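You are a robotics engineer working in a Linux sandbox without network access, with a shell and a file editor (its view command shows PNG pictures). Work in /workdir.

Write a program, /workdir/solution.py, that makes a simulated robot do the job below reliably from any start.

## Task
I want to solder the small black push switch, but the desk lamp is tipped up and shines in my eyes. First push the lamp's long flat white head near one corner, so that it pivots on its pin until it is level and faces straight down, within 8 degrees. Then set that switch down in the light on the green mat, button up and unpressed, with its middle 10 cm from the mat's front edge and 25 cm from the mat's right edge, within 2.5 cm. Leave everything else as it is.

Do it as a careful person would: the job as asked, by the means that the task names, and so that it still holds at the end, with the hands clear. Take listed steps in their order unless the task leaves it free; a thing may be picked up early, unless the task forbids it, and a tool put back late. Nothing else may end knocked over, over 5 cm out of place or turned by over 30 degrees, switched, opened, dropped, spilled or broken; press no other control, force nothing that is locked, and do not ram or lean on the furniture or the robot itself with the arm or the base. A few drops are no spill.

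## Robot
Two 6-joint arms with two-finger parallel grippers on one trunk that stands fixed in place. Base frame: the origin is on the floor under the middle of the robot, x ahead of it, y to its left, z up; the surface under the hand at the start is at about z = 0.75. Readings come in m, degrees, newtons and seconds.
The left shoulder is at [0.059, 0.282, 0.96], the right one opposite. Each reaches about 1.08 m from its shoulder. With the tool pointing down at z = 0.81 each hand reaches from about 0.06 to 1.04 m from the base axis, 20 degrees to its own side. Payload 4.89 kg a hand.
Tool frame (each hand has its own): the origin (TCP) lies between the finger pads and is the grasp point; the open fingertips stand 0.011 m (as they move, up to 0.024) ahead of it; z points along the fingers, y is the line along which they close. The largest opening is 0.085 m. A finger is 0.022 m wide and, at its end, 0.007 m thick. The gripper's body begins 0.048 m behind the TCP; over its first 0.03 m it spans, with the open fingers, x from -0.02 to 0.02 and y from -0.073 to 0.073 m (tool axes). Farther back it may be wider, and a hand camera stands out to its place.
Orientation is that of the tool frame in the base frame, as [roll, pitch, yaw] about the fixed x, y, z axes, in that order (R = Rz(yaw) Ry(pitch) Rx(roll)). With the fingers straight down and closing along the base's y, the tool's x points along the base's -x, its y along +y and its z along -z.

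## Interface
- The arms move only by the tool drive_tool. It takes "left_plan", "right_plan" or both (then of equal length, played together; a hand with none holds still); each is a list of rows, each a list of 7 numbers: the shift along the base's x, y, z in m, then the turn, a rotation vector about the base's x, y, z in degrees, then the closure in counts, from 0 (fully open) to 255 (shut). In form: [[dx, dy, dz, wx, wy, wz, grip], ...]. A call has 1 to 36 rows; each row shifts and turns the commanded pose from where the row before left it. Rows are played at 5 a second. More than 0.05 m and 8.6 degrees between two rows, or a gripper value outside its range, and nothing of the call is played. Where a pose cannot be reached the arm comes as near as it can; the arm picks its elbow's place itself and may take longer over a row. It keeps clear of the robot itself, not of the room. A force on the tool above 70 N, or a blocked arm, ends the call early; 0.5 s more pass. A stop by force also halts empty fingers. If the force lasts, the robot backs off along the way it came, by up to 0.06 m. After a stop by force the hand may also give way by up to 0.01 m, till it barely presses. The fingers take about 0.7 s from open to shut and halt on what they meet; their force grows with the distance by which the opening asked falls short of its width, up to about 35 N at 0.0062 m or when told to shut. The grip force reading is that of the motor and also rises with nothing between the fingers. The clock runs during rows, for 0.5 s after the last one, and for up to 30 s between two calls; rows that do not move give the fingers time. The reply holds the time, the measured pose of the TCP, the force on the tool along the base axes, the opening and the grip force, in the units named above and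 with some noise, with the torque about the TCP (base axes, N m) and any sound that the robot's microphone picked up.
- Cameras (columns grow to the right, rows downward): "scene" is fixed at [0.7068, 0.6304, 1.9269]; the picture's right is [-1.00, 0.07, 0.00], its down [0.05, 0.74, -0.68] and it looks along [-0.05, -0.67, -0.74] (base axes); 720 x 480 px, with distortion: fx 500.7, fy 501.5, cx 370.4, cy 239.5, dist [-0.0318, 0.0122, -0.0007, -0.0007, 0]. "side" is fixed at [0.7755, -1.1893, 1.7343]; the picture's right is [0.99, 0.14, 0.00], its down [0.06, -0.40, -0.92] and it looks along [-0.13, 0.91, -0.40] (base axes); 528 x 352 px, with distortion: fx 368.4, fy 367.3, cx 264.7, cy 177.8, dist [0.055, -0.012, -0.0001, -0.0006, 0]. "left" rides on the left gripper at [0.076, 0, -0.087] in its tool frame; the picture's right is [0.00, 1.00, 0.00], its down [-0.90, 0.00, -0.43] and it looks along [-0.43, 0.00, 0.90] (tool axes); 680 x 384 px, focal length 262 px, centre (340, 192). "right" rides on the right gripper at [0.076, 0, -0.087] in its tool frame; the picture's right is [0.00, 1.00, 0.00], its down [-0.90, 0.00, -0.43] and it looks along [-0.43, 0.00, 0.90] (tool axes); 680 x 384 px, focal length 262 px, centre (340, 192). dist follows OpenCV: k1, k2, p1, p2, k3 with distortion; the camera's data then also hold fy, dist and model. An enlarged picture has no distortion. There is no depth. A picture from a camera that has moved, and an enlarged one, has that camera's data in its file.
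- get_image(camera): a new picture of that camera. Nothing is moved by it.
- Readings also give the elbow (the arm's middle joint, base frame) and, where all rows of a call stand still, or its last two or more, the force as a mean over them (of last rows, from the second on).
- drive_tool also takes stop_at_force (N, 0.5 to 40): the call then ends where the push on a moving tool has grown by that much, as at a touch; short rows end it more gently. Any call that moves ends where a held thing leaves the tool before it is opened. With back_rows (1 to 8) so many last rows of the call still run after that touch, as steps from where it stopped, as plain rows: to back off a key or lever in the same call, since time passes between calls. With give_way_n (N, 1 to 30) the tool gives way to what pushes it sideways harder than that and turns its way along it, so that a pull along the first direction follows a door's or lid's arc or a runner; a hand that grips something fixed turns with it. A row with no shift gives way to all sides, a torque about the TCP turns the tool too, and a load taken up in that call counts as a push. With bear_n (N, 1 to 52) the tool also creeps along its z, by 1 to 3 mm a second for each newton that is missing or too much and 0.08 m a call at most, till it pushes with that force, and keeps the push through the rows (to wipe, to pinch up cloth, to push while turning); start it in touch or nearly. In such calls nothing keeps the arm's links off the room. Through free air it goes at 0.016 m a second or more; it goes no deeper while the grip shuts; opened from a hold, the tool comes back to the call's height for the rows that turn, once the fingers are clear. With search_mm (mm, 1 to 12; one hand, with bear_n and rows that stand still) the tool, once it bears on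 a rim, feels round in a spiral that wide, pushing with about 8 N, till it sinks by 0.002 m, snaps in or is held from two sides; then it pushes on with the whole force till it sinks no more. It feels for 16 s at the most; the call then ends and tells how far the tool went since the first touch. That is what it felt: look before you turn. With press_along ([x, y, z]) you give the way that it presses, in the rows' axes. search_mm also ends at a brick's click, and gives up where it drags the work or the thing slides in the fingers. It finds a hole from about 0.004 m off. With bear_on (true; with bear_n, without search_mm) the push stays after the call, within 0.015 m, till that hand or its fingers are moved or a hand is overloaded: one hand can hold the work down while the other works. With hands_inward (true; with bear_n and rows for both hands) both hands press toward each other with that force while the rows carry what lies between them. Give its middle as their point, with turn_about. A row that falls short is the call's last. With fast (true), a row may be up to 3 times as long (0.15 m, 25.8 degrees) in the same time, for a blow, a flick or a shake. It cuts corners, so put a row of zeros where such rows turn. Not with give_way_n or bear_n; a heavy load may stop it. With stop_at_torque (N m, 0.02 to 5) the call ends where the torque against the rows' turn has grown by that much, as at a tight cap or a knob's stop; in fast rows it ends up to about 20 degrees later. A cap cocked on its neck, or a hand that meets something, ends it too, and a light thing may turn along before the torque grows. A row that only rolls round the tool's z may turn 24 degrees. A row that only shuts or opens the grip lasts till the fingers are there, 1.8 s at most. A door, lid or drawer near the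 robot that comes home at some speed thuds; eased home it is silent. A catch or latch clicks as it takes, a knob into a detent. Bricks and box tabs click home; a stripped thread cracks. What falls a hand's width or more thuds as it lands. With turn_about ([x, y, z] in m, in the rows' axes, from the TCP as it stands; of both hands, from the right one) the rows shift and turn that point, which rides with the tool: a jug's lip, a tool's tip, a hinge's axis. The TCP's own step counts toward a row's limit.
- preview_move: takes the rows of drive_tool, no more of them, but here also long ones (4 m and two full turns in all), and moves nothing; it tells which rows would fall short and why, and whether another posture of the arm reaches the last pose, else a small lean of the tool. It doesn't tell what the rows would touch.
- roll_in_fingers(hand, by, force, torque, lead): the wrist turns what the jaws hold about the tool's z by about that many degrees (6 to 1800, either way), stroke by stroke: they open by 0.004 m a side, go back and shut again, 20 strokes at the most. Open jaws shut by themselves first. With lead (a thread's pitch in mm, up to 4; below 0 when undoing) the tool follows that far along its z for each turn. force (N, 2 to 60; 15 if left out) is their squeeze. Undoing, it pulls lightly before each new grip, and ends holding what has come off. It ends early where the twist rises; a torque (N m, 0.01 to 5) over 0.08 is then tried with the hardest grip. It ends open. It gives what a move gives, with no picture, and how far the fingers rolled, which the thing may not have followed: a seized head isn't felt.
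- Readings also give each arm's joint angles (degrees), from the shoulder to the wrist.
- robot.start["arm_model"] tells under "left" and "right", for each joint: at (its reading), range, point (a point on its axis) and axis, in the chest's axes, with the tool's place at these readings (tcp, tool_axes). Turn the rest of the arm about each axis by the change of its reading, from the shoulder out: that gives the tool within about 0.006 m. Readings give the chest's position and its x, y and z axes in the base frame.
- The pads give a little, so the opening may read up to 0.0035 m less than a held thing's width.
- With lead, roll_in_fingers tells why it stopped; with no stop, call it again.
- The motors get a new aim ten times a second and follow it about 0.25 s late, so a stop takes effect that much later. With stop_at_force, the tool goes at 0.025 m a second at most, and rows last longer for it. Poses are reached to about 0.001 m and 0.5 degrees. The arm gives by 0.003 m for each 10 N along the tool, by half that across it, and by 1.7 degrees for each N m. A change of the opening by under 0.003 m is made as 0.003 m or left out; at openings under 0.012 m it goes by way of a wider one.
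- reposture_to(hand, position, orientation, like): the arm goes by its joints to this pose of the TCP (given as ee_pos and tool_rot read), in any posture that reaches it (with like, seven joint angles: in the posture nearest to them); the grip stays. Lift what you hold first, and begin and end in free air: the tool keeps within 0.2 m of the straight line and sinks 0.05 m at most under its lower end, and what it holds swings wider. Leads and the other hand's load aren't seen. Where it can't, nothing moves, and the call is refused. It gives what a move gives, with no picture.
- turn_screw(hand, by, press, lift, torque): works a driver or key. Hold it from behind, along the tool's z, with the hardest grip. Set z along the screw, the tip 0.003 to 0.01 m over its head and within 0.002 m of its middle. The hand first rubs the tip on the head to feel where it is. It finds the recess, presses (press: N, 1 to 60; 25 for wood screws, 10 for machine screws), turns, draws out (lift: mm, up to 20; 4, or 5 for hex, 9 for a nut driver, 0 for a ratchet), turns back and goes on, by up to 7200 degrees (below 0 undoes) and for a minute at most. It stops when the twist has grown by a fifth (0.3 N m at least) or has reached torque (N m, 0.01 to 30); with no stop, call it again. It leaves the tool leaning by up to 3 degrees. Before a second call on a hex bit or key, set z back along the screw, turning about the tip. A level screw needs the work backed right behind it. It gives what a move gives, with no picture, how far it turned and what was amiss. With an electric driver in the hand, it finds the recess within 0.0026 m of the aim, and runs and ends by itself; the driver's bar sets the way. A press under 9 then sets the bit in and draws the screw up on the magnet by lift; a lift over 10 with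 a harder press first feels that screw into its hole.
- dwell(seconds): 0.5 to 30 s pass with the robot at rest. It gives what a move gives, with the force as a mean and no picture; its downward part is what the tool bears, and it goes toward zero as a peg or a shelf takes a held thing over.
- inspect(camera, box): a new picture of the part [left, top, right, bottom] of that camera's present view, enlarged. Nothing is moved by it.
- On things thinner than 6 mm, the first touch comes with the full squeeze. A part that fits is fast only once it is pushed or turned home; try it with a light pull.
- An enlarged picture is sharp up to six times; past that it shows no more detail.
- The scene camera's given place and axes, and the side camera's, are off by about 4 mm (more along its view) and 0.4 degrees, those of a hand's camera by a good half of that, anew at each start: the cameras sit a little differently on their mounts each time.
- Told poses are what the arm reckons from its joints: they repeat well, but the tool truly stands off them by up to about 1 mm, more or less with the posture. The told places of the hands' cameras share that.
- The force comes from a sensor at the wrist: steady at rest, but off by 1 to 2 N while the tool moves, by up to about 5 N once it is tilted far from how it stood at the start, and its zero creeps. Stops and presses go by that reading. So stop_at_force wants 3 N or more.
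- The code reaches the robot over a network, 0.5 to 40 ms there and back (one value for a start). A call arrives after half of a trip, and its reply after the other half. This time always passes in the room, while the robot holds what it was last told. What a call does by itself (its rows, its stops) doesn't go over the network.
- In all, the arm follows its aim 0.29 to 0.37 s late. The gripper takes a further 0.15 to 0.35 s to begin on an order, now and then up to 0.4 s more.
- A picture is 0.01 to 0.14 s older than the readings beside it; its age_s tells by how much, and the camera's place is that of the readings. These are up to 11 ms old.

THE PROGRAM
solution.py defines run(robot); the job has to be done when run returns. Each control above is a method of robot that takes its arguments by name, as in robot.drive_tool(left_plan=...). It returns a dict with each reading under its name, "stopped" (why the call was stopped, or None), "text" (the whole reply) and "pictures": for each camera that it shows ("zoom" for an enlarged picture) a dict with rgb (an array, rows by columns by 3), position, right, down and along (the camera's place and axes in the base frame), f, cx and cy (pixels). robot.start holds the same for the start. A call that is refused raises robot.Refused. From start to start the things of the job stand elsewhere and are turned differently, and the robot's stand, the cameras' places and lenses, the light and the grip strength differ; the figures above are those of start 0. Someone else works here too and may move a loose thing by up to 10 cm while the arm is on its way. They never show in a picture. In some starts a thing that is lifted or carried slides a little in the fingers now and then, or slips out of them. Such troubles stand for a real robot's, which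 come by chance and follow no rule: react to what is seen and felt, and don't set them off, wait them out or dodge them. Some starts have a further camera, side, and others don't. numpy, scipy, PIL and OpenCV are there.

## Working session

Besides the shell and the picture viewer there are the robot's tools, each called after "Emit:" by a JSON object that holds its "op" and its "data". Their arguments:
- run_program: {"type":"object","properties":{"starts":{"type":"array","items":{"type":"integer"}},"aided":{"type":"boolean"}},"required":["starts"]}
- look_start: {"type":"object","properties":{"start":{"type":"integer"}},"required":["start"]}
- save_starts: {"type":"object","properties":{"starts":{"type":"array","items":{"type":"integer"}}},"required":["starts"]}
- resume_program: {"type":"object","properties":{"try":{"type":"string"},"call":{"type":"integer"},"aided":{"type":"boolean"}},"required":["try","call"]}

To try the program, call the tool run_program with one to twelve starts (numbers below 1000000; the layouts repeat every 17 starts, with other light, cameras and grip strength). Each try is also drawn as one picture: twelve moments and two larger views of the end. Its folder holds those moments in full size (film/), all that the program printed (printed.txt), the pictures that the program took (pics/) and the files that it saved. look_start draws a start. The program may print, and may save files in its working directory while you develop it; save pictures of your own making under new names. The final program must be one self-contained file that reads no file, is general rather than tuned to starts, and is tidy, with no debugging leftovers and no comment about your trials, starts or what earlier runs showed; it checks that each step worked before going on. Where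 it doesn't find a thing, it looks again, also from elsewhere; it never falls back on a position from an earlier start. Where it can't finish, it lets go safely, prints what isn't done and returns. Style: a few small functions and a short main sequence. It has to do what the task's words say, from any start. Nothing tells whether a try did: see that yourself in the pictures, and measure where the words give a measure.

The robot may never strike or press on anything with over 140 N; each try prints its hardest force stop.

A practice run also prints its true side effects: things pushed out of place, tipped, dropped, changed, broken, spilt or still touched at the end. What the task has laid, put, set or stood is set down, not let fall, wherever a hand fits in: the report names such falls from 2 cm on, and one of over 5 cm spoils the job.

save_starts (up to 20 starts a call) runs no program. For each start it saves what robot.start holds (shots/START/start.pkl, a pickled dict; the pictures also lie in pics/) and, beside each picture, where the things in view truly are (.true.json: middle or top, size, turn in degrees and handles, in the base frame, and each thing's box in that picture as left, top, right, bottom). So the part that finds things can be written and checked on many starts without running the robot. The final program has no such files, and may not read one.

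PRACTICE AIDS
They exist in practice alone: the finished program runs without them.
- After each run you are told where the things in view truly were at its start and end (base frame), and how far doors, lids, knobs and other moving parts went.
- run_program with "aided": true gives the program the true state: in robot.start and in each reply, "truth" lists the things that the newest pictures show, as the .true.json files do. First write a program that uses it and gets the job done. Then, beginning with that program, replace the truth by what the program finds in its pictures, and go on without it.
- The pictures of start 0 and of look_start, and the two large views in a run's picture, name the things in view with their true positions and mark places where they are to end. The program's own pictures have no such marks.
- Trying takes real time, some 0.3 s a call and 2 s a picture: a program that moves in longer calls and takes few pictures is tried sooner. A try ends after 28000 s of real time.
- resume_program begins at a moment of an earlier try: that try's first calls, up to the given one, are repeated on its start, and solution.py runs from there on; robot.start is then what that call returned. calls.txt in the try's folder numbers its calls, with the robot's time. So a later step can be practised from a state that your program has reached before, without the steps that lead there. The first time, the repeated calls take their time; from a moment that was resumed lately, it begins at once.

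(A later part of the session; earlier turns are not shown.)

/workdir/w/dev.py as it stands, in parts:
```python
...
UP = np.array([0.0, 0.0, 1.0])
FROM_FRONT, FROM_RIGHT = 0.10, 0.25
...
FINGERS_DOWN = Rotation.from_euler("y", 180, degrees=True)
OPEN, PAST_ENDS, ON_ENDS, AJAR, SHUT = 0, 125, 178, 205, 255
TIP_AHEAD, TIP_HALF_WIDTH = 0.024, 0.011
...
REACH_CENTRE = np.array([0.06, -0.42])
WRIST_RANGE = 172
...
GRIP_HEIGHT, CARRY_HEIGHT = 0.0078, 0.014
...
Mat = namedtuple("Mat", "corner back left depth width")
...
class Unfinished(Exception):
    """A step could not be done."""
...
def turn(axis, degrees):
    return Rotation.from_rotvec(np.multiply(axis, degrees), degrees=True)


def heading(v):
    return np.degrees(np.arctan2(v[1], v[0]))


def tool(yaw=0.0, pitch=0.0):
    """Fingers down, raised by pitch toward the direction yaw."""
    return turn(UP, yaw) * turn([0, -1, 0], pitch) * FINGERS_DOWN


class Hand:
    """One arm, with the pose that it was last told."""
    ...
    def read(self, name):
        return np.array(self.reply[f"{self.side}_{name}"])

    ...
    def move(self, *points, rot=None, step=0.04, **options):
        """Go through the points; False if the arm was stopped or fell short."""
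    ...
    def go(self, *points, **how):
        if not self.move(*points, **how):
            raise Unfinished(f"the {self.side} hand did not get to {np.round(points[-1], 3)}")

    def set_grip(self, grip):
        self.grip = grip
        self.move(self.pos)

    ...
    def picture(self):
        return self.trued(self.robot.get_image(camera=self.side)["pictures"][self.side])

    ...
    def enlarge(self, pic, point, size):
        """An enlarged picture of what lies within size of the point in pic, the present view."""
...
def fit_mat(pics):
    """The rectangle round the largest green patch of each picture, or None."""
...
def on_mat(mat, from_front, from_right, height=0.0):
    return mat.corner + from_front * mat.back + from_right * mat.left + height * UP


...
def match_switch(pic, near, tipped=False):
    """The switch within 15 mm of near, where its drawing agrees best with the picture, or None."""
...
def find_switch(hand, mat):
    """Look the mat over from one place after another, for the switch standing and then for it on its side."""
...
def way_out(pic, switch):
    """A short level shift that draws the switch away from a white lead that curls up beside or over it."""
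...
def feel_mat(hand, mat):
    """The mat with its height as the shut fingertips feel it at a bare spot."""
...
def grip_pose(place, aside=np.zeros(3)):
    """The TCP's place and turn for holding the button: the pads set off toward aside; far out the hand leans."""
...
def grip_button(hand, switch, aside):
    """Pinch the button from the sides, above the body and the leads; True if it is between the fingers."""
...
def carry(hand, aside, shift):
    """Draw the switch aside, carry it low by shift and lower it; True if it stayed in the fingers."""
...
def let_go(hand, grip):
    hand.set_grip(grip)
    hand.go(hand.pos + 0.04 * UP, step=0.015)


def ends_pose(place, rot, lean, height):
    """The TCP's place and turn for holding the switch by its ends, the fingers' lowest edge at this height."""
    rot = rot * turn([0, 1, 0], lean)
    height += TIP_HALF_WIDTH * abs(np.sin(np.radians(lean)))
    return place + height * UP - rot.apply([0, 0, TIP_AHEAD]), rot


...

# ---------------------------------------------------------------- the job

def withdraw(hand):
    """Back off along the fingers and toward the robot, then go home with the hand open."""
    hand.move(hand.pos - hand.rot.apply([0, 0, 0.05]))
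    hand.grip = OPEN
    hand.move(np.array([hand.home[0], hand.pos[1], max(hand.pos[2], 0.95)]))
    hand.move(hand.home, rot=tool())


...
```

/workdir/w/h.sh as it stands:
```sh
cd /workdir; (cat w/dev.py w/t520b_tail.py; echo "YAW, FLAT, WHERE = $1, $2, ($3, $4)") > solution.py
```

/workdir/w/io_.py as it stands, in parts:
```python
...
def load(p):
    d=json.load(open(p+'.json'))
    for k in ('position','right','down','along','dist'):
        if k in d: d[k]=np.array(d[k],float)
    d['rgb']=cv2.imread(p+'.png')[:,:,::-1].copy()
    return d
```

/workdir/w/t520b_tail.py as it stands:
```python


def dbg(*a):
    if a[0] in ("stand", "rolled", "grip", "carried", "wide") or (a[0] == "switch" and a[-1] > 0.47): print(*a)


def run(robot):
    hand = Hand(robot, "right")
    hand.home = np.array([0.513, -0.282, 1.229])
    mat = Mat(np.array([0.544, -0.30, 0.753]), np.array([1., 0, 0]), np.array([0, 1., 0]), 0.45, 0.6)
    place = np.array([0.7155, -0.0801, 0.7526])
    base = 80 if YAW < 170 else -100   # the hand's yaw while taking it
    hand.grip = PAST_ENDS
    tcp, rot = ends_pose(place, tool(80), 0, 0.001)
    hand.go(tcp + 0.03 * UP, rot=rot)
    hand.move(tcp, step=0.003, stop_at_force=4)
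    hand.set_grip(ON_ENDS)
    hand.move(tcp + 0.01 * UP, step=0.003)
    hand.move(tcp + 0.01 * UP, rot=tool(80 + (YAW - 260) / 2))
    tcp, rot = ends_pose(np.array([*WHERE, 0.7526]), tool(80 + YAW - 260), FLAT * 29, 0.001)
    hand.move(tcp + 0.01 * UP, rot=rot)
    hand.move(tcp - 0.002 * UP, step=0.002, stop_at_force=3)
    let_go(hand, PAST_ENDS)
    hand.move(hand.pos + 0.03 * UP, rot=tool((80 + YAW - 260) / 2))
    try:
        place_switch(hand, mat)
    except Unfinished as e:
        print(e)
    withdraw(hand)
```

Emit:
{"op": "resume_program", "data": {"try": "037_start520", "call": 45}}

```text
start 520: the program ran to its end; ended at 152 s after 82 calls; force stops 0; side effects: none; picture: runs/043_start520/film.png
truly, at the start (base frame, m): lamp head middle [0.811, 0.105, 1.337], turned to -38.0 degrees (shut -40.0, open 40.0); push switch middle [0.798, -0.069, 0.756], turned 171.0 degrees; craft mat top [0.691, 0.0, 0.753], turned -90.0 degrees
truly, at the end (base frame, m): lamp head middle [0.81, 0.105, 1.337], turned to -2.7 degrees (shut -40.0, open 40.0); push switch middle [0.644, -0.05, 0.756], turned -159.0 degrees; craft mat top [0.691, 0.0, 0.753], turned -90.0 degrees
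truly, parts that move: lamp head turns from -40 (shut) to 40 (open) degrees: -38 at the start, -38 to -2.7 on the way, -2.7 at the end; push switch button slides from 0 (shut) to 2 (open) mm: -0 at the start, -0 to 0.1 on the way, -0 at the end
switch True [ 0.7413 -0.1191  0.7527] 200 0.73
switch True [ 0.7404 -0.1206  0.7527] 200 0.7
stand -22 [0. 0. 0.] 0.0311 18.4 None [ 12.3  43.1   0.   97.9 162.9  87.   -6.8]
rolled [0. 0. 0.] 0.0311 None [ 29.5  58.    0.   71.  120.8 141.6 -79.6]
switch False [ 0.7387 -0.1093  0.7527] 108 0.8
  again
switch False [ 0.7384 -0.1111  0.7527] 108 0.81
grip [ 0.0016  0.0005 -0.0018] 0.0056 None
carried [ 0.644 -0.05   0.798] 0.0056 None
switch False [ 0.6455 -0.0498  0.7527] 112 0.84
switch set down 2 mm from its spot
```

```bash
cd /workdir && sh w/h.sh 130 1 0.70 -0.03
```

```text
(no output)
```

Emit:
{"op": "resume_program", "data": {"try": "037_start520", "call": 45}}

```text
start 520: the program ran to its end; ended at 154 s after 91 calls; force stops 0; side effects: none; picture: runs/044_start520/film.png
truly, at the start (base frame, m): lamp head middle [0.811, 0.105, 1.337], turned to -38.0 degrees (shut -40.0, open 40.0); push switch middle [0.798, -0.069, 0.756], turned 171.0 degrees; craft mat top [0.691, 0.0, 0.753], turned -90.0 degrees
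truly, at the end (base frame, m): lamp head middle [0.81, 0.105, 1.337], turned to -2.7 degrees (shut -40.0, open 40.0); push switch middle [0.644, -0.049, 0.756], turned -164.0 degrees; craft mat top [0.691, 0.0, 0.753], turned -90.0 degrees
truly, parts that move: lamp head turns from -40 (shut) to 40 (open) degrees: -38 at the start, -38 to -2.7 on the way, -2.7 at the end; push switch button slides from 0 (shut) to 2 (open) mm: -0 at the start, -0 to -0 on the way, -0 at the end; glue gun trigger slides from 0 (shut) to 10 (open) mm: -0 at the start, -0 to -0 on the way, -0 at the end
switch True [ 0.6884 -0.0315  0.7527] 108 0.65
switch True [ 0.6887 -0.0321  0.7527] 108 0.59
stand -22 [0. 0. 0.] 0.0314 18.9 None [ 28.8  50.8   0.   72.8 119.2 111.4 101.2]
rolled [0. 0. 0.] 0.0314 None [  4.1  49.5   0.   89.6 130.4  38.5  78.8]
switch False [ 0.69   -0.0389  0.7527] 104 0.76
  again
switch False [ 0.6891 -0.0392  0.7527] 104 0.78
grip [-0.0013 -0.0004 -0.0011] 0.0056 None
carried [ 0.644 -0.05   0.798] 0.0056 None
switch False [ 0.6452 -0.0484  0.7527] 108 0.8
switch set down 2 mm from its spot
```

```bash
cd /workdir && sh w/h.sh 345 0 0.86 -0.14
```

```text
(no output)
```

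Emit:
{"op": "resume_program", "data": {"try": "037_start520", "call": 45}}

```text
start 520: the program ran to its end; ended at 203 s after 135 calls; force stops 0; side effects: none; picture: runs/045_start520/film.png
truly, at the start (base frame, m): lamp head middle [0.811, 0.105, 1.337], turned to -38.0 degrees (shut -40.0, open 40.0); push switch middle [0.798, -0.069, 0.756], turned 171.0 degrees; craft mat top [0.691, 0.0, 0.753], turned -90.0 degrees
truly, at the end (base frame, m): lamp head middle [0.81, 0.105, 1.337], turned to -2.7 degrees (shut -40.0, open 40.0); push switch middle [0.644, -0.051, 0.756], turned -128.0 degrees; craft mat top [0.691, 0.0, 0.753], turned -90.0 degrees
truly, parts that move: lamp head turns from -40 (shut) to 40 (open) degrees: -38 at the start, -38 to -2.7 on the way, -2.7 at the end; push switch button slides from 0 (shut) to 2 (open) mm: -0 at the start, -0 to -0 on the way, -0 at the end
switch False [ 0.8621 -0.1391  0.7527] 164 0.82
switch False [ 0.8612 -0.1391  0.7527] 164 0.71
grip [0.0002 0.0023 0.0056] 0.0 stopped in row 1 (right hand): the held thing left the tool; the commanded pose is now the measured one
switch True [ 0.8598 -0.1343  0.7527] 292 0.67
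  again
switch True [ 0.861  -0.1346  0.7527] 292 0.77
stand -22 [0. 0. 0.] 0.0311 18.6 None [   4.    63.7    0.    46.2  102.8   69.1 -109. ]
rolled [-0.0004  0.0004 -0.0014] 0.0311 stopped in row 8 (right hand): the force on the tool changed by as much as was asked; the commanded pose now lies on the row's line, as far along as the tool got [ 24.8  71.9   0.   42.  108.6 142.1 -83.2]
switch False [ 0.8566 -0.1251  0.7527] 128 0.74
  again
switch False [ 0.8578 -0.1272  0.7527] 128 0.81
grip [ 0.0006  0.0008 -0.0009] 0.0056 None
carried [ 0.704 -0.071  0.798] 0.0 stopped in row 14 (right hand): the held thing left the tool; the commanded pose is now the measured one
switch False [ 0.7431 -0.093   0.7527] 140 0.81
  again
switch False [ 0.7428 -0.093   0.7527] 140 0.8
switch False [ 0.7425 -0.0942  0.7527] 140 0.81
grip [-0.0004  0.0004  0.0001] 0.0056 None
carried [ 0.638 -0.053  0.798] 0.0056 None
switch False [ 0.6453 -0.0515  0.7527] 144 0.82
switch set down 2 mm from its spot
```

```bash
cd /workdir && python3 - <<'E'
s=open('w/dev.py').read()
old=s[s.index('def ends_pose'):s.index('# ---------------------------------------------------------------- the job')]
new='''def ends_pose(place, rot, lean):
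    """The TCP's place and turn for holding the switch by its ends, the fingers' lowest edge just off the mat."""
    rot = rot * turn([0, 1, 0], lean)
    height = 0.001 + TIP_HALF_WIDTH * abs(np.sin(np.radians(lean)))
    return place + height * UP - rot.apply([0, 0, TIP_AHEAD]), rot


def stand_up(hand, switch):
    """Take a tipped switch by its ends and roll it past its balance, low over the mat."""
    wrist = hand.read("joint angles")[-1]
    spin = (wrist + heading(hand.rot.apply([1, 0, 0])) - switch.yaw + 180) % 360 - 180
    spin = np.clip(spin, -WRIST_RANGE, WRIST_RANGE)
    ahead, halfway, facing, sideways = (hand.rot * turn(UP, angle - wrist)
                                        for angle in (0, spin / 2, spin, np.copysign(100, spin)))
    hand.grip = PAST_ENDS
    hand.go(hand.pos, rot=ahead)
    hand.go(hand.pos, rot=halfway)
    for lean in (-22, 0):
        tcp, rot = ends_pose(switch.place, facing, lean)
        if hand.move(tcp + 0.025 * UP, rot=rot):
            break
    else:
        raise Unfinished("the switch has tipped over out of reach")
    hand.move(tcp, step=0.003, stop_at_force=4)
    hand.set_grip(ON_ENDS)
    dbg("stand", lean, (hand.pos - tcp).round(4), hand.read("gripper_width"), hand.read("finger_force"), hand.reply["stopped"], hand.read("joint angles"))
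    rolled_tcp, rolled = ends_pose(switch.place, sideways, 52)
    if hand.move(tcp + CARRY_HEIGHT * UP, step=0.003) and hand.move(rolled_tcp + CARRY_HEIGHT * UP, rot=rolled):
        hand.move(rolled_tcp, step=0.002, stop_at_force=3)
    dbg("rolled", (hand.pos - rolled_tcp).round(4), hand.read("gripper_width"), hand.reply["stopped"], hand.read("joint angles"))
    let_go(hand, PAST_ENDS)
    hand.go(hand.pos + 0.02 * UP, rot=halfway)


def look_closely(hand, place, spins):
    """A picture from just above the place, and the switch in it or None; one view of it tipped settles that."""
    tcp, rot = grip_pose(place)
    for spin in spins:
        hand.go(tcp + 0.045 * UP, rot=rot * turn(UP, spin))
        pic = hand.enlarge(hand.picture(), place, 0.035)
        switch = match_switch(pic, place) or match_switch(pic, place, tipped=True)
        if switch and switch.tipped:
            return pic, switch if np.linalg.norm(switch.place - place) < 0.01 else None
    return pic, switch


def move_switch(hand, place, goal, spins):
    """Take the switch from about this place to the goal, or stand it up; True if it was set down button up."""
    pic, switch = look_closely(hand, place, spins)
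    if switch and switch.tipped:
        stand_up(hand, switch)
    if not switch or switch.tipped:
        return False
    aside = way_out(pic, switch)
    set_down = grip_button(hand, switch, aside) and carry(hand, aside, goal - switch.place)
    let_go(hand, AJAR)
    return set_down


def place_switch(hand, seen_mat):
    """Move the switch until it has been set down and is seen on its spot."""
    for _ in range(4):
        mat = feel_mat(hand, seen_mat)
        goal = on_mat(mat, FROM_FRONT, FROM_RIGHT)
        switch = find_switch(hand, mat)
        for spins in ((0,), (90, 0), (-90, 0)):  # after a slip it may lie so that it looks upright from one side
            set_down = move_switch(hand, switch.place, goal, spins)
            switch = find_switch(hand, mat)
            off = np.linalg.norm(switch.place - goal)
            if set_down and not switch.tipped and off < 0.012:
                print(f"switch set down {1000 * off:.0f} mm from its spot")
                return
            print("  again")  # dbg
    raise Unfinished("the switch kept slipping or moving away")


'''
s=s.replace(old,new)
open('w/dev.py','w').write(s)
t=open('w/t520b_tail.py').read()
t=t.replace(", 0, 0.001)",", 0)").replace("FLAT * 29, 0.001)","FLAT * 29)")
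t=t.replace('''    try:
        place_switch''','''    global move_switch
    real, calls = move_switch, []
    def move_switch(*a):   # as if the first attempt had slipped
        calls.append(1)
        return len(calls) > SKIP and real(*a)
    try:
        place_switch''')
t+="SKIP = 1\n"
open('w/t520b_tail.py','w').write(t)
E
sh w/h.sh 42 0 0.715 -0.08
```

```text
(no output)
```

Emit:
{"op": "resume_program", "data": {"try": "037_start520", "call": 45}}

```text
start 520: the program ran to its end; ended at 173 s after 99 calls; force stops 0; side effects: none; picture: runs/046_start520/film.png
truly, at the start (base frame, m): lamp head middle [0.811, 0.105, 1.337], turned to -38.0 degrees (shut -40.0, open 40.0); push switch middle [0.798, -0.069, 0.756], turned 171.0 degrees; craft mat top [0.691, 0.0, 0.753], turned -90.0 degrees
truly, at the end (base frame, m): lamp head middle [0.81, 0.105, 1.337], turned to -2.7 degrees (shut -40.0, open 40.0); push switch middle [0.644, -0.05, 0.756], turned 2.0 degrees; craft mat top [0.691, 0.0, 0.753], turned -90.0 degrees
truly, parts that move: lamp head turns from -40 (shut) to 40 (open) degrees: -38 at the start, -38 to -2.7 on the way, -2.7 at the end; push switch button slides from 0 (shut) to 2 (open) mm: -0 at the start, -0 to -0 on the way, -0 at the end
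switch False [ 0.7178 -0.0802  0.7527] 44 0.56
switch False [ 0.7178 -0.0802  0.7527] 44 0.55
switch True [ 0.716  -0.0799  0.7527] 44 0.62
  again
switch True [ 0.7166 -0.0805  0.7527] 44 0.63
stand -22 [0. 0. 0.] 0.0311 18.5 None [ 20.   58.9   0.   52.   90.6  98.5 157.4]
rolled [0. 0. 0.] 0.0311 None [ -0.2  49.5   0.   89.1 129.4  38.6  78.1]
switch False [ 0.7157 -0.083   0.7527] 96 0.81
  again
switch False [ 0.7157 -0.0848  0.7527] 96 0.76
switch False [ 0.7151 -0.0839  0.7527] 96 0.78
grip [-0.0007 -0.      0.    ] 0.0056 None
carried [ 0.644 -0.05   0.798] 0.0056 None
switch False [ 0.6459 -0.0504  0.7527] 92 0.84
switch set down 2 mm from its spot
```

```bash
cd /workdir && sh w/h.sh 345 0 0.86 -0.14
```

```text
(no output)
```

Emit:
{"op": "resume_program", "data": {"try": "037_start520", "call": 45}}

```text
start 520: the program ran to its end; ended at 184 s after 85 calls; force stops 0; side effects: switch button was changed; picture: runs/047_start520/film.png
truly, at the start (base frame, m): lamp head middle [0.811, 0.105, 1.337], turned to -38.0 degrees (shut -40.0, open 40.0); push switch middle [0.798, -0.069, 0.756], turned 171.0 degrees; craft mat top [0.691, 0.0, 0.753], turned -90.0 degrees
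truly, at the end (base frame, m): lamp head middle [0.81, 0.105, 1.337], turned to -2.7 degrees (shut -40.0, open 40.0); push switch middle [0.642, -0.05, 0.756], turned -159.0 degrees; craft mat top [0.691, 0.0, 0.753], turned -90.0 degrees
truly, parts that move: lamp head turns from -40 (shut) to 40 (open) degrees: -38 at the start, -38 to -2.7 on the way, -2.7 at the end; push switch button slides from 0 (shut) to 2 (open) mm: -0 at the start, -0 to -0 on the way, -0 at the end; glue gun trigger slides from 0 (shut) to 10 (open) mm: -0 at the start, -0 to -0 on the way, -0 at the end
switch False [ 0.8618 -0.1394  0.7527] 164 0.83
switch False [ 0.8618 -0.1393  0.7527] 164 0.82
  again
switch False [ 0.8609 -0.1417  0.7527] 164 0.59
switch False [ 0.8615 -0.1393  0.7527] 164 0.72
grip [ 0.001  -0.0005  0.0032] 0.0 None
switch False [ 0.8612 -0.1348  0.7527] 108 0.78
  again
switch True [ 0.8591 -0.1369  0.7527] 288 0.66
stand -22 [0. 0. 0.] 0.0311 18.2 None [   3.9   62.2    0.    49.5  106.2   69.1 -105. ]
rolled [ 0.0004 -0.0004 -0.0015] 0.0311 stopped in row 8 (right hand): the force on the tool changed by as much as was asked; the commanded pose now lies on the row's line, as far along as the tool got [ 24.6  71.5   0.   42.8 108.8 142.1 -83.2]
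switch False [ 0.8555 -0.13    0.7527] 112 0.74
  again
switch False [ 0.8563 -0.1297  0.7528] 112 0.73
switch False [ 0.8572 -0.1324  0.7528] 112 0.81
grip [ 0.0003 -0.0002  0.0001] 0.0056 None
carried [ 0.644 -0.05   0.799] 0.0056 None
switch False [ 0.6438 -0.0498  0.7528] 112 0.84
switch set down 0 mm from its spot
```

```bash
cd /workdir && python3 - <<'E'
s=open('w/dev.py').read()
old=s[s.index('def look_closely'):s.index('# ---------------------------------------------------------------- the job')]
new='''def look_closely(hand, place, all_round):
    """A picture from just above the place, and the switch in it or None.

    A switch that leans on its button looks upright from one side, so one view of it tipped settles the matter.
    """
    tcp, rot = grip_pose(place)
    for spin in (88, -88, 0) if all_round else (0,):
        hand.go(tcp + 0.045 * UP, rot=rot * turn(UP, spin))
        pic = hand.enlarge(hand.picture(), place, 0.035)
        dbg("spin", spin)
        switch = match_switch(pic, place) or match_switch(pic, place, tipped=True)
        if switch and switch.tipped:
            return pic, switch if np.linalg.norm(switch.place - place) < 0.01 else None
    return pic, switch


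def move_switch(hand, place, goal, may_have_tipped):
    """Take the switch from about this place to the goal, or stand it up; True if it was set down button up."""
    pic, switch = look_closely(hand, place, all_round=may_have_tipped)
    if switch and switch.tipped:
        stand_up(hand, switch)
    if not switch or switch.tipped:
        return False
    aside = way_out(pic, switch)
    set_down = grip_button(hand, switch, aside) and carry(hand, aside, goal - switch.place)
    let_go(hand, AJAR)
    return set_down


def place_switch(hand, seen_mat):
    """Move the switch until it has been set down and is seen on its spot."""
    for attempt in range(12):
        if attempt % 3 == 0:
            mat = feel_mat(hand, seen_mat)
            switch = find_switch(hand, mat)
        goal = on_mat(mat, FROM_FRONT, FROM_RIGHT)
        set_down = move_switch(hand, switch.place, goal, may_have_tipped=attempt > 0)
        switch = find_switch(hand, mat)
        off = np.linalg.norm(switch.place - goal)
        if set_down and not switch.tipped and off < 0.012:
            print(f"switch set down {1000 * off:.0f} mm from its spot")
            return
        print("  again")  # dbg
    raise Unfinished("the switch kept slipping or moving away")


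'''
s=s.replace(old,new)
open('w/dev.py','w').write(s)
t=open('w/t520b_tail.py').read()
t=t.replace("def move_switch(*a):","def move_switch(*a, **k):").replace("real(*a)","real(*a, **k)")
open('w/t520b_tail.py','w').write(t)
E
sh w/h.sh 345 0 0.86 -0.14
```

```text
(no output)
```

Emit:
{"op": "resume_program", "data": {"try": "037_start520", "call": 45}}

```text
start 520: the program ran to its end; ended at 153 s after 103 calls; force stops 1, the hardest at 70 N; side effects: switch was dropped, not set down; picture: runs/048_start520/film.png
truly, at the start (base frame, m): lamp head middle [0.811, 0.105, 1.337], turned to -38.0 degrees (shut -40.0, open 40.0); push switch middle [0.798, -0.069, 0.756], turned 171.0 degrees; craft mat top [0.691, 0.0, 0.753], turned -90.0 degrees
truly, at the end (base frame, m): lamp head middle [0.81, 0.105, 1.337], turned to -2.7 degrees (shut -40.0, open 40.0); push switch middle [0.961, -0.203, 0.756], turned 175.0 degrees; craft mat top [0.691, 0.0, 0.753], turned -90.0 degrees
truly, parts that move: lamp head turns from -40 (shut) to 40 (open) degrees: -38 at the start, -38 to -2.7 on the way, -2.7 at the end; push switch button slides from 0 (shut) to 2 (open) mm: -0 at the start, -0 to -0 on the way, -0 at the end; glue gun trigger slides from 0 (shut) to 10 (open) mm: -0 at the start, -0 to -0 on the way, -0 at the end; glue gun power switch turns from -10 (shut) to 10 (open) degrees: -10 at the start, -10 to -10 on the way, -10 at the end
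switch True [ 0.8374 -0.1299  0.7527] 156 0.5
switch True [ 0.8374 -0.1305  0.7527] 156 0.5
  again
switch True [ 0.8383 -0.1311  0.7527] 156 0.7
stand -22 [0. 0. 0.] 0.0311 16.7 None [ 15.5  53.8   0.   73.5 144.5 103.7  37.4]
rolled [-0.0071  0.0195  0.0161] 0.0252 stopped in row 3 (right hand): the held thing left the tool; the commanded pose is now the measured one [ 11.8  52.6   0.   69.1 132.5  92.   47.6]
switch False [ 0.9584 -0.2023  0.7527] 84 0.7
  again
the right hand did not get to [ 0.963 -0.201  0.83 ]
```

```bash
cd /workdir && sh w/h.sh 38 0 0.66 0.0
```

```text
(no output)
```

Emit:
{"op": "resume_program", "data": {"try": "037_start520", "call": 45}}

```text
start 520: the program ran to its end; ended at 158 s after 70 calls; force stops 0; side effects: none; picture: runs/049_start520/film.png
truly, at the start (base frame, m): lamp head middle [0.811, 0.105, 1.337], turned to -38.0 degrees (shut -40.0, open 40.0); push switch middle [0.798, -0.069, 0.756], turned 171.0 degrees; craft mat top [0.691, 0.0, 0.753], turned -90.0 degrees
truly, at the end (base frame, m): lamp head middle [0.81, 0.105, 1.337], turned to -2.7 degrees (shut -40.0, open 40.0); push switch middle [0.644, -0.05, 0.756], turned 65.0 degrees; craft mat top [0.691, 0.0, 0.753], turned -90.0 degrees
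truly, parts that move: lamp head turns from -40 (shut) to 40 (open) degrees: -38 at the start, -38 to -2.7 on the way, -2.7 at the end; push switch button slides from 0 (shut) to 2 (open) mm: -0 at the start, -0 to -0 on the way, -0 at the end
switch False [ 0.7368 -0.0873  0.7526] 164 0.77
switch False [ 0.7367 -0.0873  0.7526] 164 0.77
  again
switch False [ 0.7373 -0.0873  0.7526] 164 0.77
switch False [ 0.7376 -0.0891  0.7526] 164 0.77
switch False [ 0.7364 -0.0882  0.7526] 164 0.77
grip [0.0001 0.0008 0.0003] 0.0056 None
carried [ 0.665 -0.063  0.798] 0.0 stopped in row 7 (right hand): the held thing left the tool; the commanded pose is now the measured one
switch False [ 0.7047 -0.0714  0.7526] 164 0.8
  again
switch False [ 0.705  -0.0717  0.7526] 164 0.79
switch False [ 0.7047 -0.0726  0.7526] 164 0.76
switch False [ 0.7038 -0.0726  0.7526] 164 0.76
grip [0.0001 0.0003 0.0003] 0.0056 None
carried [ 0.65  -0.047  0.798] 0.0056 None
switch False [ 0.6453 -0.0498  0.7526] 156 0.82
switch set down 1 mm from its spot
```

View /workdir/runs/048_start520/film.png

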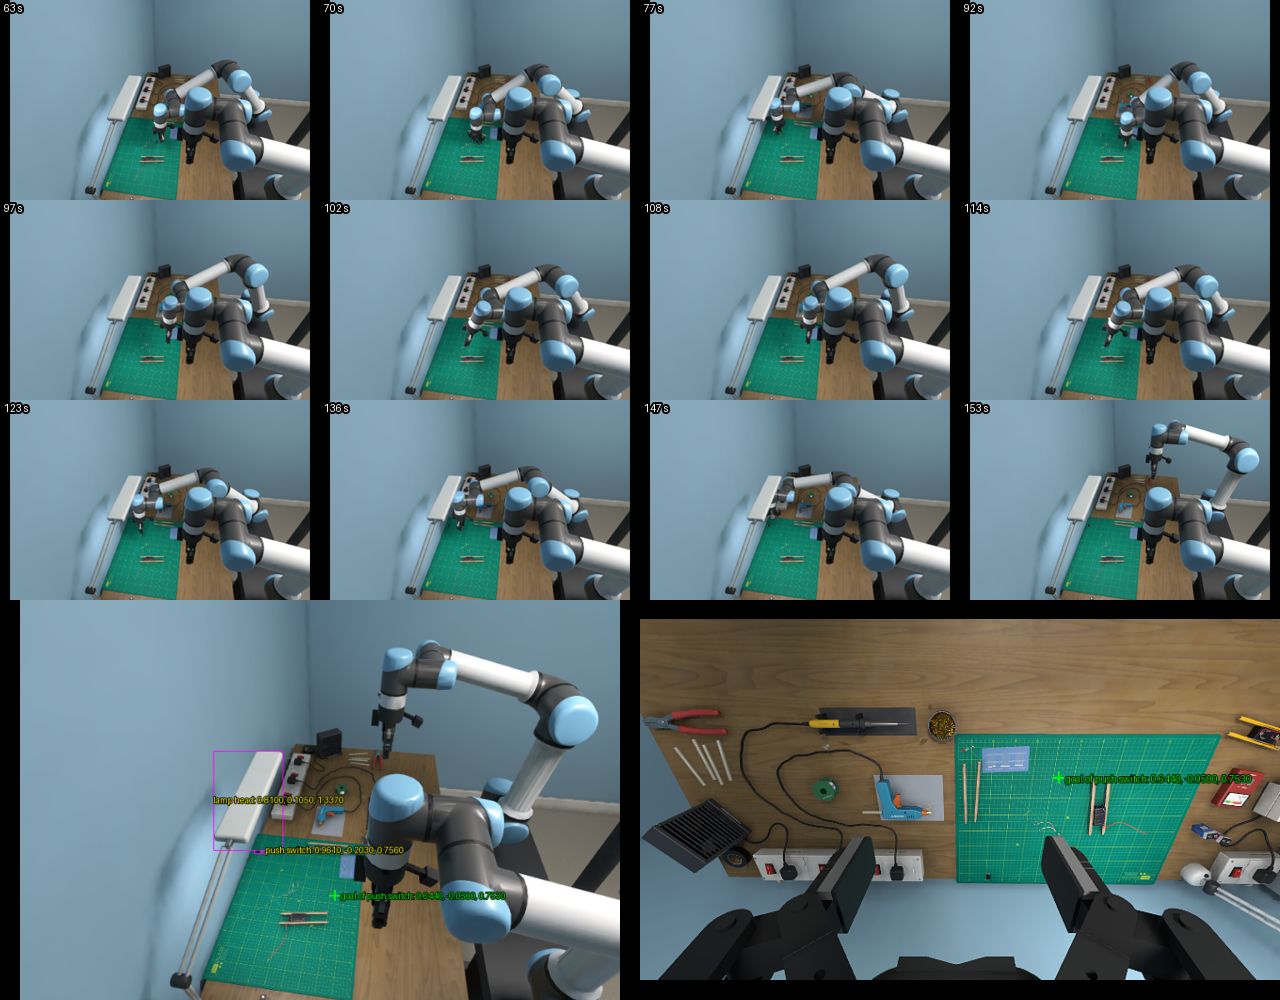

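```bash
cd /workdir && tail -32 runs/048_start520/calls.txt; ls runs/048_start520/film; ls runs/048_start520/pics | tail -20
```

```text
117 119.1 s get_image
118 119.1 s inspect
119 122.6 s drive_tool
120 123.9 s drive_tool
121 125.3 s drive_tool
122 127.8 s drive_tool
123 129.3 s drive_tool
124 130.9 s drive_tool
125 132.1 s drive_tool
126 133.6 s drive_tool
127 134.8 s drive_tool
128 136.5 s drive_tool
129 138.1 s drive_tool
130 138.2 s get_image
131 138.3 s inspect
132 138.5 s inspect
133 138.7 s inspect
134 138.9 s inspect
135 140.4 s drive_tool
136 140.4 s get_image
137 140.5 s inspect
138 140.7 s inspect
139 141.0 s inspect
140 141.2 s inspect
141 143.2 s drive_tool
142 143.2 s get_image
143 143.3 s inspect
144 143.5 s inspect
145 146.9 s drive_tool
146 148.0 s drive_tool
147 151.0 s drive_tool
148 153.5 s drive_tool
00_63s.png
01_70s.png
02_77s.png
03_92s.png
04_97s.png
05_102s.png
06_108s.png
07_114s.png
08_123s.png
09_136s.png
10_147s.png
11_153s.png
156_zoom.json
156_zoom.png
157_zoom.json
157_zoom.png
159_right.json
159_right.png
160_zoom.json
160_zoom.png
161_zoom.json
161_zoom.png
162_zoom.json
162_zoom.png
163_zoom.json
163_zoom.png
165_right.json
165_right.png
166_zoom.json
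166_zoom.png
167_zoom.json
167_zoom.png
```

```bash
cd /workdir && cat w/tip_tail.py; python3 - <<'E'
import sys,glob,json; sys.path.insert(0,'w')
import numpy as np, pickle
import dev; from dev import *
dev.dbg=lambda *a:None
for d in sorted(glob.glob('shots/*'),key=lambda s:int(s.split('/')[1])):
    n=int(d.split('/')[1])
    if n>16: continue
    st=pickle.load(open(d+'/start.pkl','rb'))
    mat=fit_mat([st['pictures'][s] for s in ('left','right')])
    sw=None
    for f in glob.glob(d+'/pics/*.true.json'):
        t=json.load(open(f)); t=t if isinstance(t,list) else t.get('things',t)
        for x in t:
            if 'switch' in x.get('name',''): sw=np.array(x['middle'])
    if sw is not None and mat: print(n,sw.round(3),'front',round((sw-mat.corner)@mat.back,3),'right',round((sw-mat.corner)@mat.left,3),'out',round(np.linalg.norm(sw[:2]-REACH_CENTRE),3), 'matyaw',round(heading(mat.back),1))
E
```

```text
def dbg(*a): open("log.txt", "a").write(" ".join(map(str, a)) + "\n")


def tip_it(hand, mat, rng):
    switch = find_switch(hand, mat)
    tcp, rot = grip_pose(switch.place)
    hand.go(tcp + 0.045 * UP, rot=rot)
    pic = hand.enlarge(hand.picture(), switch.place, 0.035)
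    switch = match_switch(pic, switch.place)
    start = switch.place
    near = on_mat(mat, 0.11, 0.25)
    if not grip_button(hand, switch):
        return let_go(hand)
    hand.move(hand.pos + 0.002 * UP, hand.pos + way_out(pic, switch) + 0.014 * UP, step=0.003)
    d = (20 - switch.yaw + 90) % 180 - 90
    rot = turn(UP, d) * hand.rot
    hand.move(near + (GRIP_HEIGHT + TIP_AHEAD + 0.014) * UP, rot=rot, step=0.012)
    ok = holds_button(hand)
    hand.move(hand.pos - 0.011 * UP, step=0.003, stop_at_force=3)
    let_go(hand)
    if not ok:
        return
    hand.go(hand.pos, rot=tool(20))
    switch = match_switch(hand.enlarge(hand.picture(), near, 0.035), near)
    yaw = switch.yaw - 90 if switch.yaw < 110 else switch.yaw - 270
    rot = tool(yaw, -50)
    corner = np.array([-0.011, 0, TIP_AHEAD])
    tcp = switch.place + 0.0078 * UP - rot.apply(corner)
    hand.go(tcp + 0.03 * UP, rot=rot)
    hand.move(tcp, step=0.003, stop_at_force=4)
    hand.set_grip(SHUT)
    hand.move(tcp + 0.015 * UP, step=0.005)
    rot = tool(yaw, 24)
    hand.move(switch.place + 0.02 * UP - rot.apply(corner), rot=rot)
    hand.move(hand.pos - 0.0095 * UP, step=0.003, stop_at_force=3)
    let_go(hand)
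    hand.go(hand.pos, rot=tool())
    spot = near + [0.005, 0, 0]
    hand.go(spot + 0.08 * UP, rot=tool(20))
    pic = hand.enlarge(hand.picture(), spot, 0.035)
    switch = match_switch(pic, spot) or match_switch(pic, spot, True)
    dbg("== after tipping", switch)
    if not switch or not switch.tipped:
        return
    # turn it on the spot by a chance angle and take it out to where it came from
    hand.go(switch.place + 0.08 * UP, rot=tool(20))
    switch = match_switch(hand.enlarge(hand.picture(), switch.place, 0.035), switch.place, True)
    yaw = (switch.yaw - 20 + 90) % 180 - 90 + 20
    sign = 1 if abs((switch.yaw - yaw) % 360 - 180) < 1 else -1
    grasp = np.array([sign * (BODY_HEIGHT / 2 + 0.002 + TIP_HALF_WIDTH), 0, -TIP_AHEAD - 0.003])
    hand.grip = AJAR
    tcp = switch.place + tool(yaw).apply(grasp)
    hand.go(tcp + 0.02 * UP, rot=tool(yaw))
    hand.move(tcp, step=0.003, stop_at_force=4)
    hand.set_grip(SHUT)
    hand.move(tcp + 0.014 * UP, step=0.003)
    hand.move(hand.pos, rot=tool(20))
    rot = tool(20 + rng.choice([rng.uniform(-165, 150), rng.uniform(-45, -5), rng.uniform(-150, -120), rng.uniform(120, 150)]))
    back = start + [-0.012, rng.uniform(-0.04, 0.0), 0]
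    hand.move(back + rot.apply(grasp) + 0.014 * UP, rot=rot, step=0.012)
    hand.move(hand.pos - 0.011 * UP, step=0.003, stop_at_force=3)
    let_go(hand)
    hand.go(hand.pos - [0.05, 0, 0], rot=tool(15))


def run(robot):
    hand = Hand(robot, "right")
    rng = np.random.default_rng(int(robot.start["pictures"]["right"]["rgb"].sum()))
    try:
        mat = find_mat(hand)
        level_lamp(hand, mat)
        tip_it(hand, feel_mat(hand, mat), rng)
        dbg("=========")
        place_switch(hand, mat)
    except Unfinished as e:
        print("NOT", e)
    withdraw(hand)Traceback (most recent call last):
  File "<stdin>", line 14, in <module>
KeyError: 'middle'
```

```bash
cd /workdir && python3 - <<'E'
import sys,glob,json; sys.path.insert(0,'w')
import numpy as np, pickle
import dev; from dev import *
dev.dbg=lambda *a:None
first=True
for d in sorted(glob.glob('shots/*'),key=lambda s:int(s.split('/')[1])):
    n=int(d.split('/')[1])
    if n>16: continue
    st=pickle.load(open(d+'/start.pkl','rb'))
    mat=fit_mat([st['pictures'][s] for s in ('left','right')])
    sw=None
    for f in glob.glob(d+'/pics/*.true.json'):
        t=json.load(open(f)); t=t if isinstance(t,list) else t.get('things',t)
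        for x in t:
            if x.get('name','')=='push switch':
                if first: print(x); first=False
                sw=np.array(x.get('middle',x.get('top',[0,0,0])))
    if sw is not None and mat: print(n,sw.round(3),'front',round((sw-mat.corner)@mat.back,3),'right',round((sw-mat.corner)@mat.left,3),'out',round(np.linalg.norm(sw[:2]-REACH_CENTRE),3), 'matyaw',round(heading(mat.back),1))
E
```

```text
{'name': 'push switch', 'centre': [0.78, -0.064, 0.756], 'size': [0.031, 0.013, 0.006], 'yaw': -97.0, 'tilt': 0, 'foot_top_z': [0.753, 0.759]}
0 [0 0 0] front -0.541 right 0.297 out 0.424 matyaw 0.0
1 [0 0 0] front -0.54 right 0.35 out 0.424 matyaw -0.0
2 [0 0 0] front -0.543 right 0.353 out 0.424 matyaw 0.1
3 [0 0 0] front -0.636 right 0.352 out 0.424 matyaw 0.1
4 [0 0 0] front -0.543 right 0.298 out 0.424 matyaw -0.3
5 [0 0 0] front -0.54 right 0.297 out 0.424 matyaw -0.2
6 [0 0 0] front -0.538 right 0.248 out 0.424 matyaw -0.0
7 [0 0 0] front -0.639 right 0.248 out 0.424 matyaw -0.1
8 [0 0 0] front -0.539 right 0.25 out 0.424 matyaw 0.1
9 [0 0 0] front -0.588 right 0.348 out 0.424 matyaw 0.1
10 [0 0 0] front -0.539 right 0.297 out 0.424 matyaw -0.1
11 [0 0 0] front -0.59 right 0.301 out 0.424 matyaw -0.1
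12 [0 0 0] front -0.539 right 0.254 out 0.424 matyaw 0.1
13 [0 0 0] front -0.541 right 0.299 out 0.424 matyaw -0.1
14 [0 0 0] front -0.542 right 0.299 out 0.424 matyaw 0.0
15 [0 0 0] front -0.541 right 0.304 out 0.424 matyaw -0.1
16 [0 0 0] front -0.542 right 0.305 out 0.424 matyaw 0.1
```

```bash
cd /workdir && python3 - <<'E'
import sys,glob,json; sys.path.insert(0,'w')
import numpy as np, pickle
import dev; from dev import *
dev.dbg=lambda *a:None
for d in sorted(glob.glob('shots/*'),key=lambda s:int(s.split('/')[1])):
    n=int(d.split('/')[1])
    if n>16: continue
    st=pickle.load(open(d+'/start.pkl','rb'))
    mat=fit_mat([st['pictures'][s] for s in ('left','right')])
    sw=None
    for f in glob.glob(d+'/pics/*.true.json'):
        t=json.load(open(f)); t=t if isinstance(t,list) else t.get('things',t)
        for x in t:
            if x.get('name','')=='push switch': sw=np.array(x['centre'])
    if sw is not None and mat: print(n,sw.round(3),'front',round((sw-mat.corner)@mat.back,3),'right',round((sw-mat.corner)@mat.left,3),'out',round(np.linalg.norm(sw[:2]-REACH_CENTRE),3))
E
grep -h "^switch False" runs/0{13,22,25,30,31,34}*/log.txt 2>/dev/null | awk '{gsub(/[\[\]]/," "); print $3}' | sort -n | tail -12
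```

```text
0 [ 0.78  -0.064  0.756] front 0.239 right 0.233 out 0.803
1 [ 0.782 -0.119  0.756] front 0.242 right 0.232 out 0.782
2 [ 0.782 -0.118  0.756] front 0.239 right 0.234 out 0.783
3 [ 0.901 -0.113  0.756] front 0.265 right 0.238 out 0.895
4 [ 0.801 -0.063  0.756] front 0.258 right 0.239 out 0.823
5 [ 0.801 -0.063  0.756] front 0.261 right 0.236 out 0.823
6 [ 0.775 -0.002  0.757] front 0.237 right 0.246 out 0.828
7 [ 0.88  -0.011  0.757] front 0.241 right 0.238 out 0.916
8 [ 0.782 -0.02   0.756] front 0.243 right 0.229 out 0.825
9 [ 0.832 -0.122  0.756] front 0.244 right 0.224 out 0.828
10 [ 0.798 -0.069  0.756] front 0.259 right 0.23 out 0.817
11 [ 0.851 -0.063  0.756] front 0.261 right 0.239 out 0.868
12 [ 0.801 -0.013  0.756] front 0.262 right 0.24 out 0.845
13 [ 0.801 -0.063  0.756] front 0.26 right 0.238 out 0.823
14 [ 0.801 -0.063  0.756] front 0.259 right 0.235 out 0.823
15 [ 0.801 -0.063  0.756] front 0.261 right 0.242 out 0.823
16 [ 0.801 -0.063  0.756] front 0.259 right 0.241 out 0.823
0.933
0.9372
0.9501
0.9511
0.9511
0.9779
0.9827
0.9862
1.0268
1.0336
1.0345
6.530e-01
```

```bash
cd /workdir && python3 - <<'E'
s=open('w/dev.py').read()
s=s.replace("0, 125, 178, 205, 255","0, 125, 165, 205, 255")
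s=s.replace('''    tcp, rot = grip_pose(place)
    for spin in''','''    tcp, rot = grip_pose(place)
    hand.grip = PAST_ENDS
    for spin in''')
s=s.replace('''    hand.grip = PAST_ENDS
    hand.go(hand.pos, rot=ahead)''','''    hand.go(hand.pos, rot=ahead)''')
open('w/dev.py','w').write(s)
E
cat > w/stress_tail.py <<'E'


def dbg(*a):
    if a[0] in ("stand", "rolled"): print(a[0], a[-4] if a[0] == "stand" else "", a[-3], str(a[-2])[:60])


def run(robot):
    hand = Hand(robot, "right")
    hand.home = np.array([0.513, -0.282, 1.229])
    mat = Mat(np.array([0.544, -0.30, 0.753]), np.array([1., 0, 0]), np.array([0, 1., 0]), 0.45, 0.6)
    rng = np.random.default_rng(SEED)
    try:
        mat = feel_mat(hand, mat)
        for i in range(12):
            seen = find_switch(hand, mat)
            pic, switch = look_closely(hand, seen.place, True)
            print(i, seen.tipped, switch and (switch.place[:2].round(3), switch.yaw, switch.tipped))
            if not switch:
                continue
            if switch.tipped:
                stand_up(hand, switch)
                continue
            yaw = (switch.yaw - 20 + 90) % 180 - 90 + 20
            tcp, rot = ends_pose(switch.place, tool(yaw), 0)
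            tcp = tcp - 0.0008 * UP
            hand.go(tcp + 0.02 * UP, rot=rot)
            hand.move(tcp, step=0.003, stop_at_force=4)
            hand.set_grip(ON_ENDS)
            where = np.array([0.70, -0.10, switch.place[2]])
            tcp2, rot2 = ends_pose(where, tool(20 + rng.choice([-1, 1]) * rng.uniform(85, 110)), 68)
            ok = hand.move(tcp + 0.014 * UP, step=0.003) and hand.move(tcp2 + 0.014 * UP, rot=rot2, step=0.012) and hand.move(tcp2 + 0.002 * UP, step=0.002, stop_at_force=3)
            print("tipping", hand.read("gripper_width"), str(hand.reply["stopped"])[:60], hand.pos[:2].round(3))
            let_go(hand, PAST_ENDS)
            hand.go(hand.pos + 0.03 * UP, rot=tool(20))
    except Unfinished as e:
        print(e)
    withdraw(hand)

E
(cat w/dev.py w/stress_tail.py; echo "SEED = 1") > solution.py
```

```text
(no output)
```

Emit:
{"op": "resume_program", "data": {"try": "037_start520", "call": 45}}

```text
start 520: the program ran to its end; ended at 481 s after 275 calls; force stops 0; side effects: switch button was changed; picture: runs/050_start520/film.png
truly, at the start (base frame, m): lamp head middle [0.811, 0.105, 1.337], turned to -38.0 degrees (shut -40.0, open 40.0); push switch middle [0.798, -0.069, 0.756], turned 171.0 degrees; craft mat top [0.691, 0.0, 0.753], turned -90.0 degrees
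truly, at the end (base frame, m): lamp head middle [0.81, 0.105, 1.337], turned to -2.7 degrees (shut -40.0, open 40.0); push switch middle [0.698, -0.087, 0.756], turned -118.0 degrees; craft mat top [0.691, 0.0, 0.753], turned -90.0 degrees
truly, parts that move: lamp head turns from -40 (shut) to 40 (open) degrees: -38 at the start, -38 to -2.7 on the way, -2.7 at the end; push switch button slides from 0 (shut) to 2 (open) mm: -0 at the start, -0 to 1.6 on the way, -0 at the end
0 False (array([ 0.716, -0.079]), 260, True)
stand 0.0311 4.6 None
rolled  0.0311 None
1 False (array([ 0.709, -0.076]), 132, False)
tipping 0.0303 None [ 0.7   -0.122]
2 False (array([ 0.708, -0.076]), 132, False)
tipping 0.0303 stopped in row 7 (right hand): the force on the tool changed [ 0.695 -0.077]
3 False (array([ 0.705, -0.078]), 144, False)
tipping 0.03 stopped in row 7 (right hand): the force on the tool changed [ 0.691 -0.079]
4 False (array([ 0.704, -0.079]), 144, False)
tipping 0.0296 None [ 0.69 -0.08]
5 False (array([ 0.703, -0.079]), 148, False)
tipping 0.03 None [ 0.706 -0.122]
6 False (array([ 0.703, -0.079]), 148, False)
tipping 0.0296 None [ 0.689 -0.08 ]
7 False (array([ 0.702, -0.08 ]), 148, False)
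tipping 0.03 None [ 0.702 -0.122]
8 False (array([ 0.701, -0.081]), 148, False)
tipping 0.03 None [ 0.704 -0.122]
9 False (array([ 0.7  , -0.082]), 148, False)
tipping 0.0296 None [ 0.687 -0.082]
10 False (array([ 0.699, -0.084]), 152, False)
tipping 0.03 None [ 0.707 -0.121]
11 False (array([ 0.698, -0.086]), 152, False)
tipping 0.0303 None [ 0.708 -0.121]
```

```bash
cd /workdir && cat > w/stress_tail.py <<'E'


def dbg(*a): pass


def run(robot):
    hand = Hand(robot, "right")
    hand.home = np.array([0.513, -0.282, 1.229])
    mat = Mat(np.array([0.544, -0.30, 0.7526]), np.array([1., 0, 0]), np.array([0, 1., 0]), 0.45, 0.6)
    rng = np.random.default_rng(SEED)
    place = np.array([0.7157, -0.0801, 0.7526])
    try:
        for i in range(8):
            pic, switch = look_closely(hand, place, True)
            if not switch or not switch.tipped:
                print("now", switch)
                break
            hand.go(hand.pos, rot=tool(20))
            tcp, rot = ends_pose(switch.place, tool(switch.yaw + 180 + rng.uniform(-4, 4)), -22)
            hand.go(tcp + 0.025 * UP, rot=rot)
            hand.move(tcp, step=0.003, stop_at_force=4)
            hand.set_grip(GRIP)
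            w, f = hand.read("gripper_width"), hand.read("finger_force")
            ok = hand.move(tcp + 0.014 * UP, step=0.003)
            for k in range(int(rng.integers(2, 5))):
                ok = ok and hand.move(tcp + 0.014 * UP, rot=turn(UP, rng.uniform(-40, 40)) * rot * turn([0, 1, 0], rng.uniform(0, 25)))
            ok = ok and hand.move(tcp + 0.014 * UP, rot=rot) and hand.move(tcp, step=0.002, stop_at_force=3)
            print(i, w, f, hand.read("gripper_width"), str(hand.reply["stopped"])[:60], end=" ")
            let_go(hand, PAST_ENDS)
            hand.go(hand.pos + 0.03 * UP, rot=tool(20))
            seen = find_switch(hand, mat)
            print("moved", round(np.linalg.norm(seen.place - switch.place), 3), seen.tipped)
            place = seen.place
    except Unfinished as e:
        print(e)
    withdraw(hand)

E
(cat w/dev.py w/stress_tail.py; echo "SEED, GRIP = 1, 165") > solution.py
```

```text
(no output)
```

Emit:
{"op": "resume_program", "data": {"try": "037_start520", "call": 45}}

```text
start 520: the program ran to its end; ended at 383 s after 349 calls; force stops 0; side effects: switch tipped; picture: runs/051_start520/film.png
truly, at the start (base frame, m): lamp head middle [0.811, 0.105, 1.337], turned to -38.0 degrees (shut -40.0, open 40.0); push switch middle [0.798, -0.069, 0.756], turned 171.0 degrees; craft mat top [0.691, 0.0, 0.753], turned -90.0 degrees
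truly, at the end (base frame, m): lamp head middle [0.81, 0.105, 1.337], turned to -2.7 degrees (shut -40.0, open 40.0); push switch middle [0.717, -0.076, 0.759], turned 172.0 degrees; craft mat top [0.691, 0.0, 0.753], turned -90.0 degrees
truly, parts that move: lamp head turns from -40 (shut) to 40 (open) degrees: -38 at the start, -38 to -2.7 on the way, -2.7 at the end; push switch button slides from 0 (shut) to 2 (open) mm: -0 at the start, -0 to -0 on the way, -0 at the end
0 0.0311 3.8 0.0311 None moved 0.003 False
1 0.0311 3.7 0.0311 None moved 0.004 False
2 0.0311 17.6 0.0311 None moved 0.004 True
3 0.0311 2.8 0.0311 None moved 0.002 True
4 0.0311 3.6 0.0311 None moved 0.002 True
5 0.0311 16.4 0.0311 stopped in row 8 (right hand): the force on the tool changed moved 0.0 True
6 0.0314 34.7 0.0314 None moved 0.002 True
7 0.0311 2.3 0.0311 None moved 0.002 True
```

```bash
cd /workdir && (cat w/dev.py w/stress_tail.py; echo "SEED, GRIP = 1, 178") > solution.py
```

```text
(no output)
```

Emit:
{"op": "resume_program", "data": {"try": "037_start520", "call": 45}}

```text
start 520: the program ran to its end; ended at 371 s after 315 calls; force stops 0; side effects: switch tipped; picture: runs/052_start520/film.png
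truly, at the start (base frame, m): lamp head middle [0.811, 0.105, 1.337], turned to -38.0 degrees (shut -40.0, open 40.0); push switch middle [0.798, -0.069, 0.756], turned 171.0 degrees; craft mat top [0.691, 0.0, 0.753], turned -90.0 degrees
truly, at the end (base frame, m): lamp head middle [0.81, 0.105, 1.337], turned to -2.7 degrees (shut -40.0, open 40.0); push switch middle [0.711, -0.08, 0.759], turned -174.0 degrees; craft mat top [0.691, 0.0, 0.753], turned -90.0 degrees
truly, parts that move: lamp head turns from -40 (shut) to 40 (open) degrees: -38 at the start, -38 to -2.7 on the way, -2.7 at the end; push switch button slides from 0 (shut) to 2 (open) mm: -0 at the start, -0 to -0 on the way, -0 at the end
0 0.0311 18.7 0.0311 stopped in row 8 (right hand): the force on the tool changed moved 0.003 False
1 0.0311 19.3 0.0311 None moved 0.003 False
2 0.0311 18.5 0.0311 stopped in row 8 (right hand): the force on the tool changed moved 0.003 False
3 0.0311 18.6 0.0311 stopped in row 8 (right hand): the force on the tool changed moved 0.004 False
4 0.0311 18.4 0.0311 None moved 0.004 False
5 0.0311 18.9 0.0311 stopped in row 8 (right hand): the force on the tool changed moved 0.004 False
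6 0.0311 19.0 0.0255 stopped in row 9 (right hand): the held thing left the tool; moved 0.003 True
7 0.0311 21.8 0.0311 stopped in row 8 (right hand): the force on the tool changed moved 0.002 True
```

```bash
cd /workdir && sed -i 's/0, 125, 165, 205, 255/0, 125, 167, 205, 255/' w/dev.py && sh w/h.sh 345 0 0.80 -0.14
```

```text
(no output)
```

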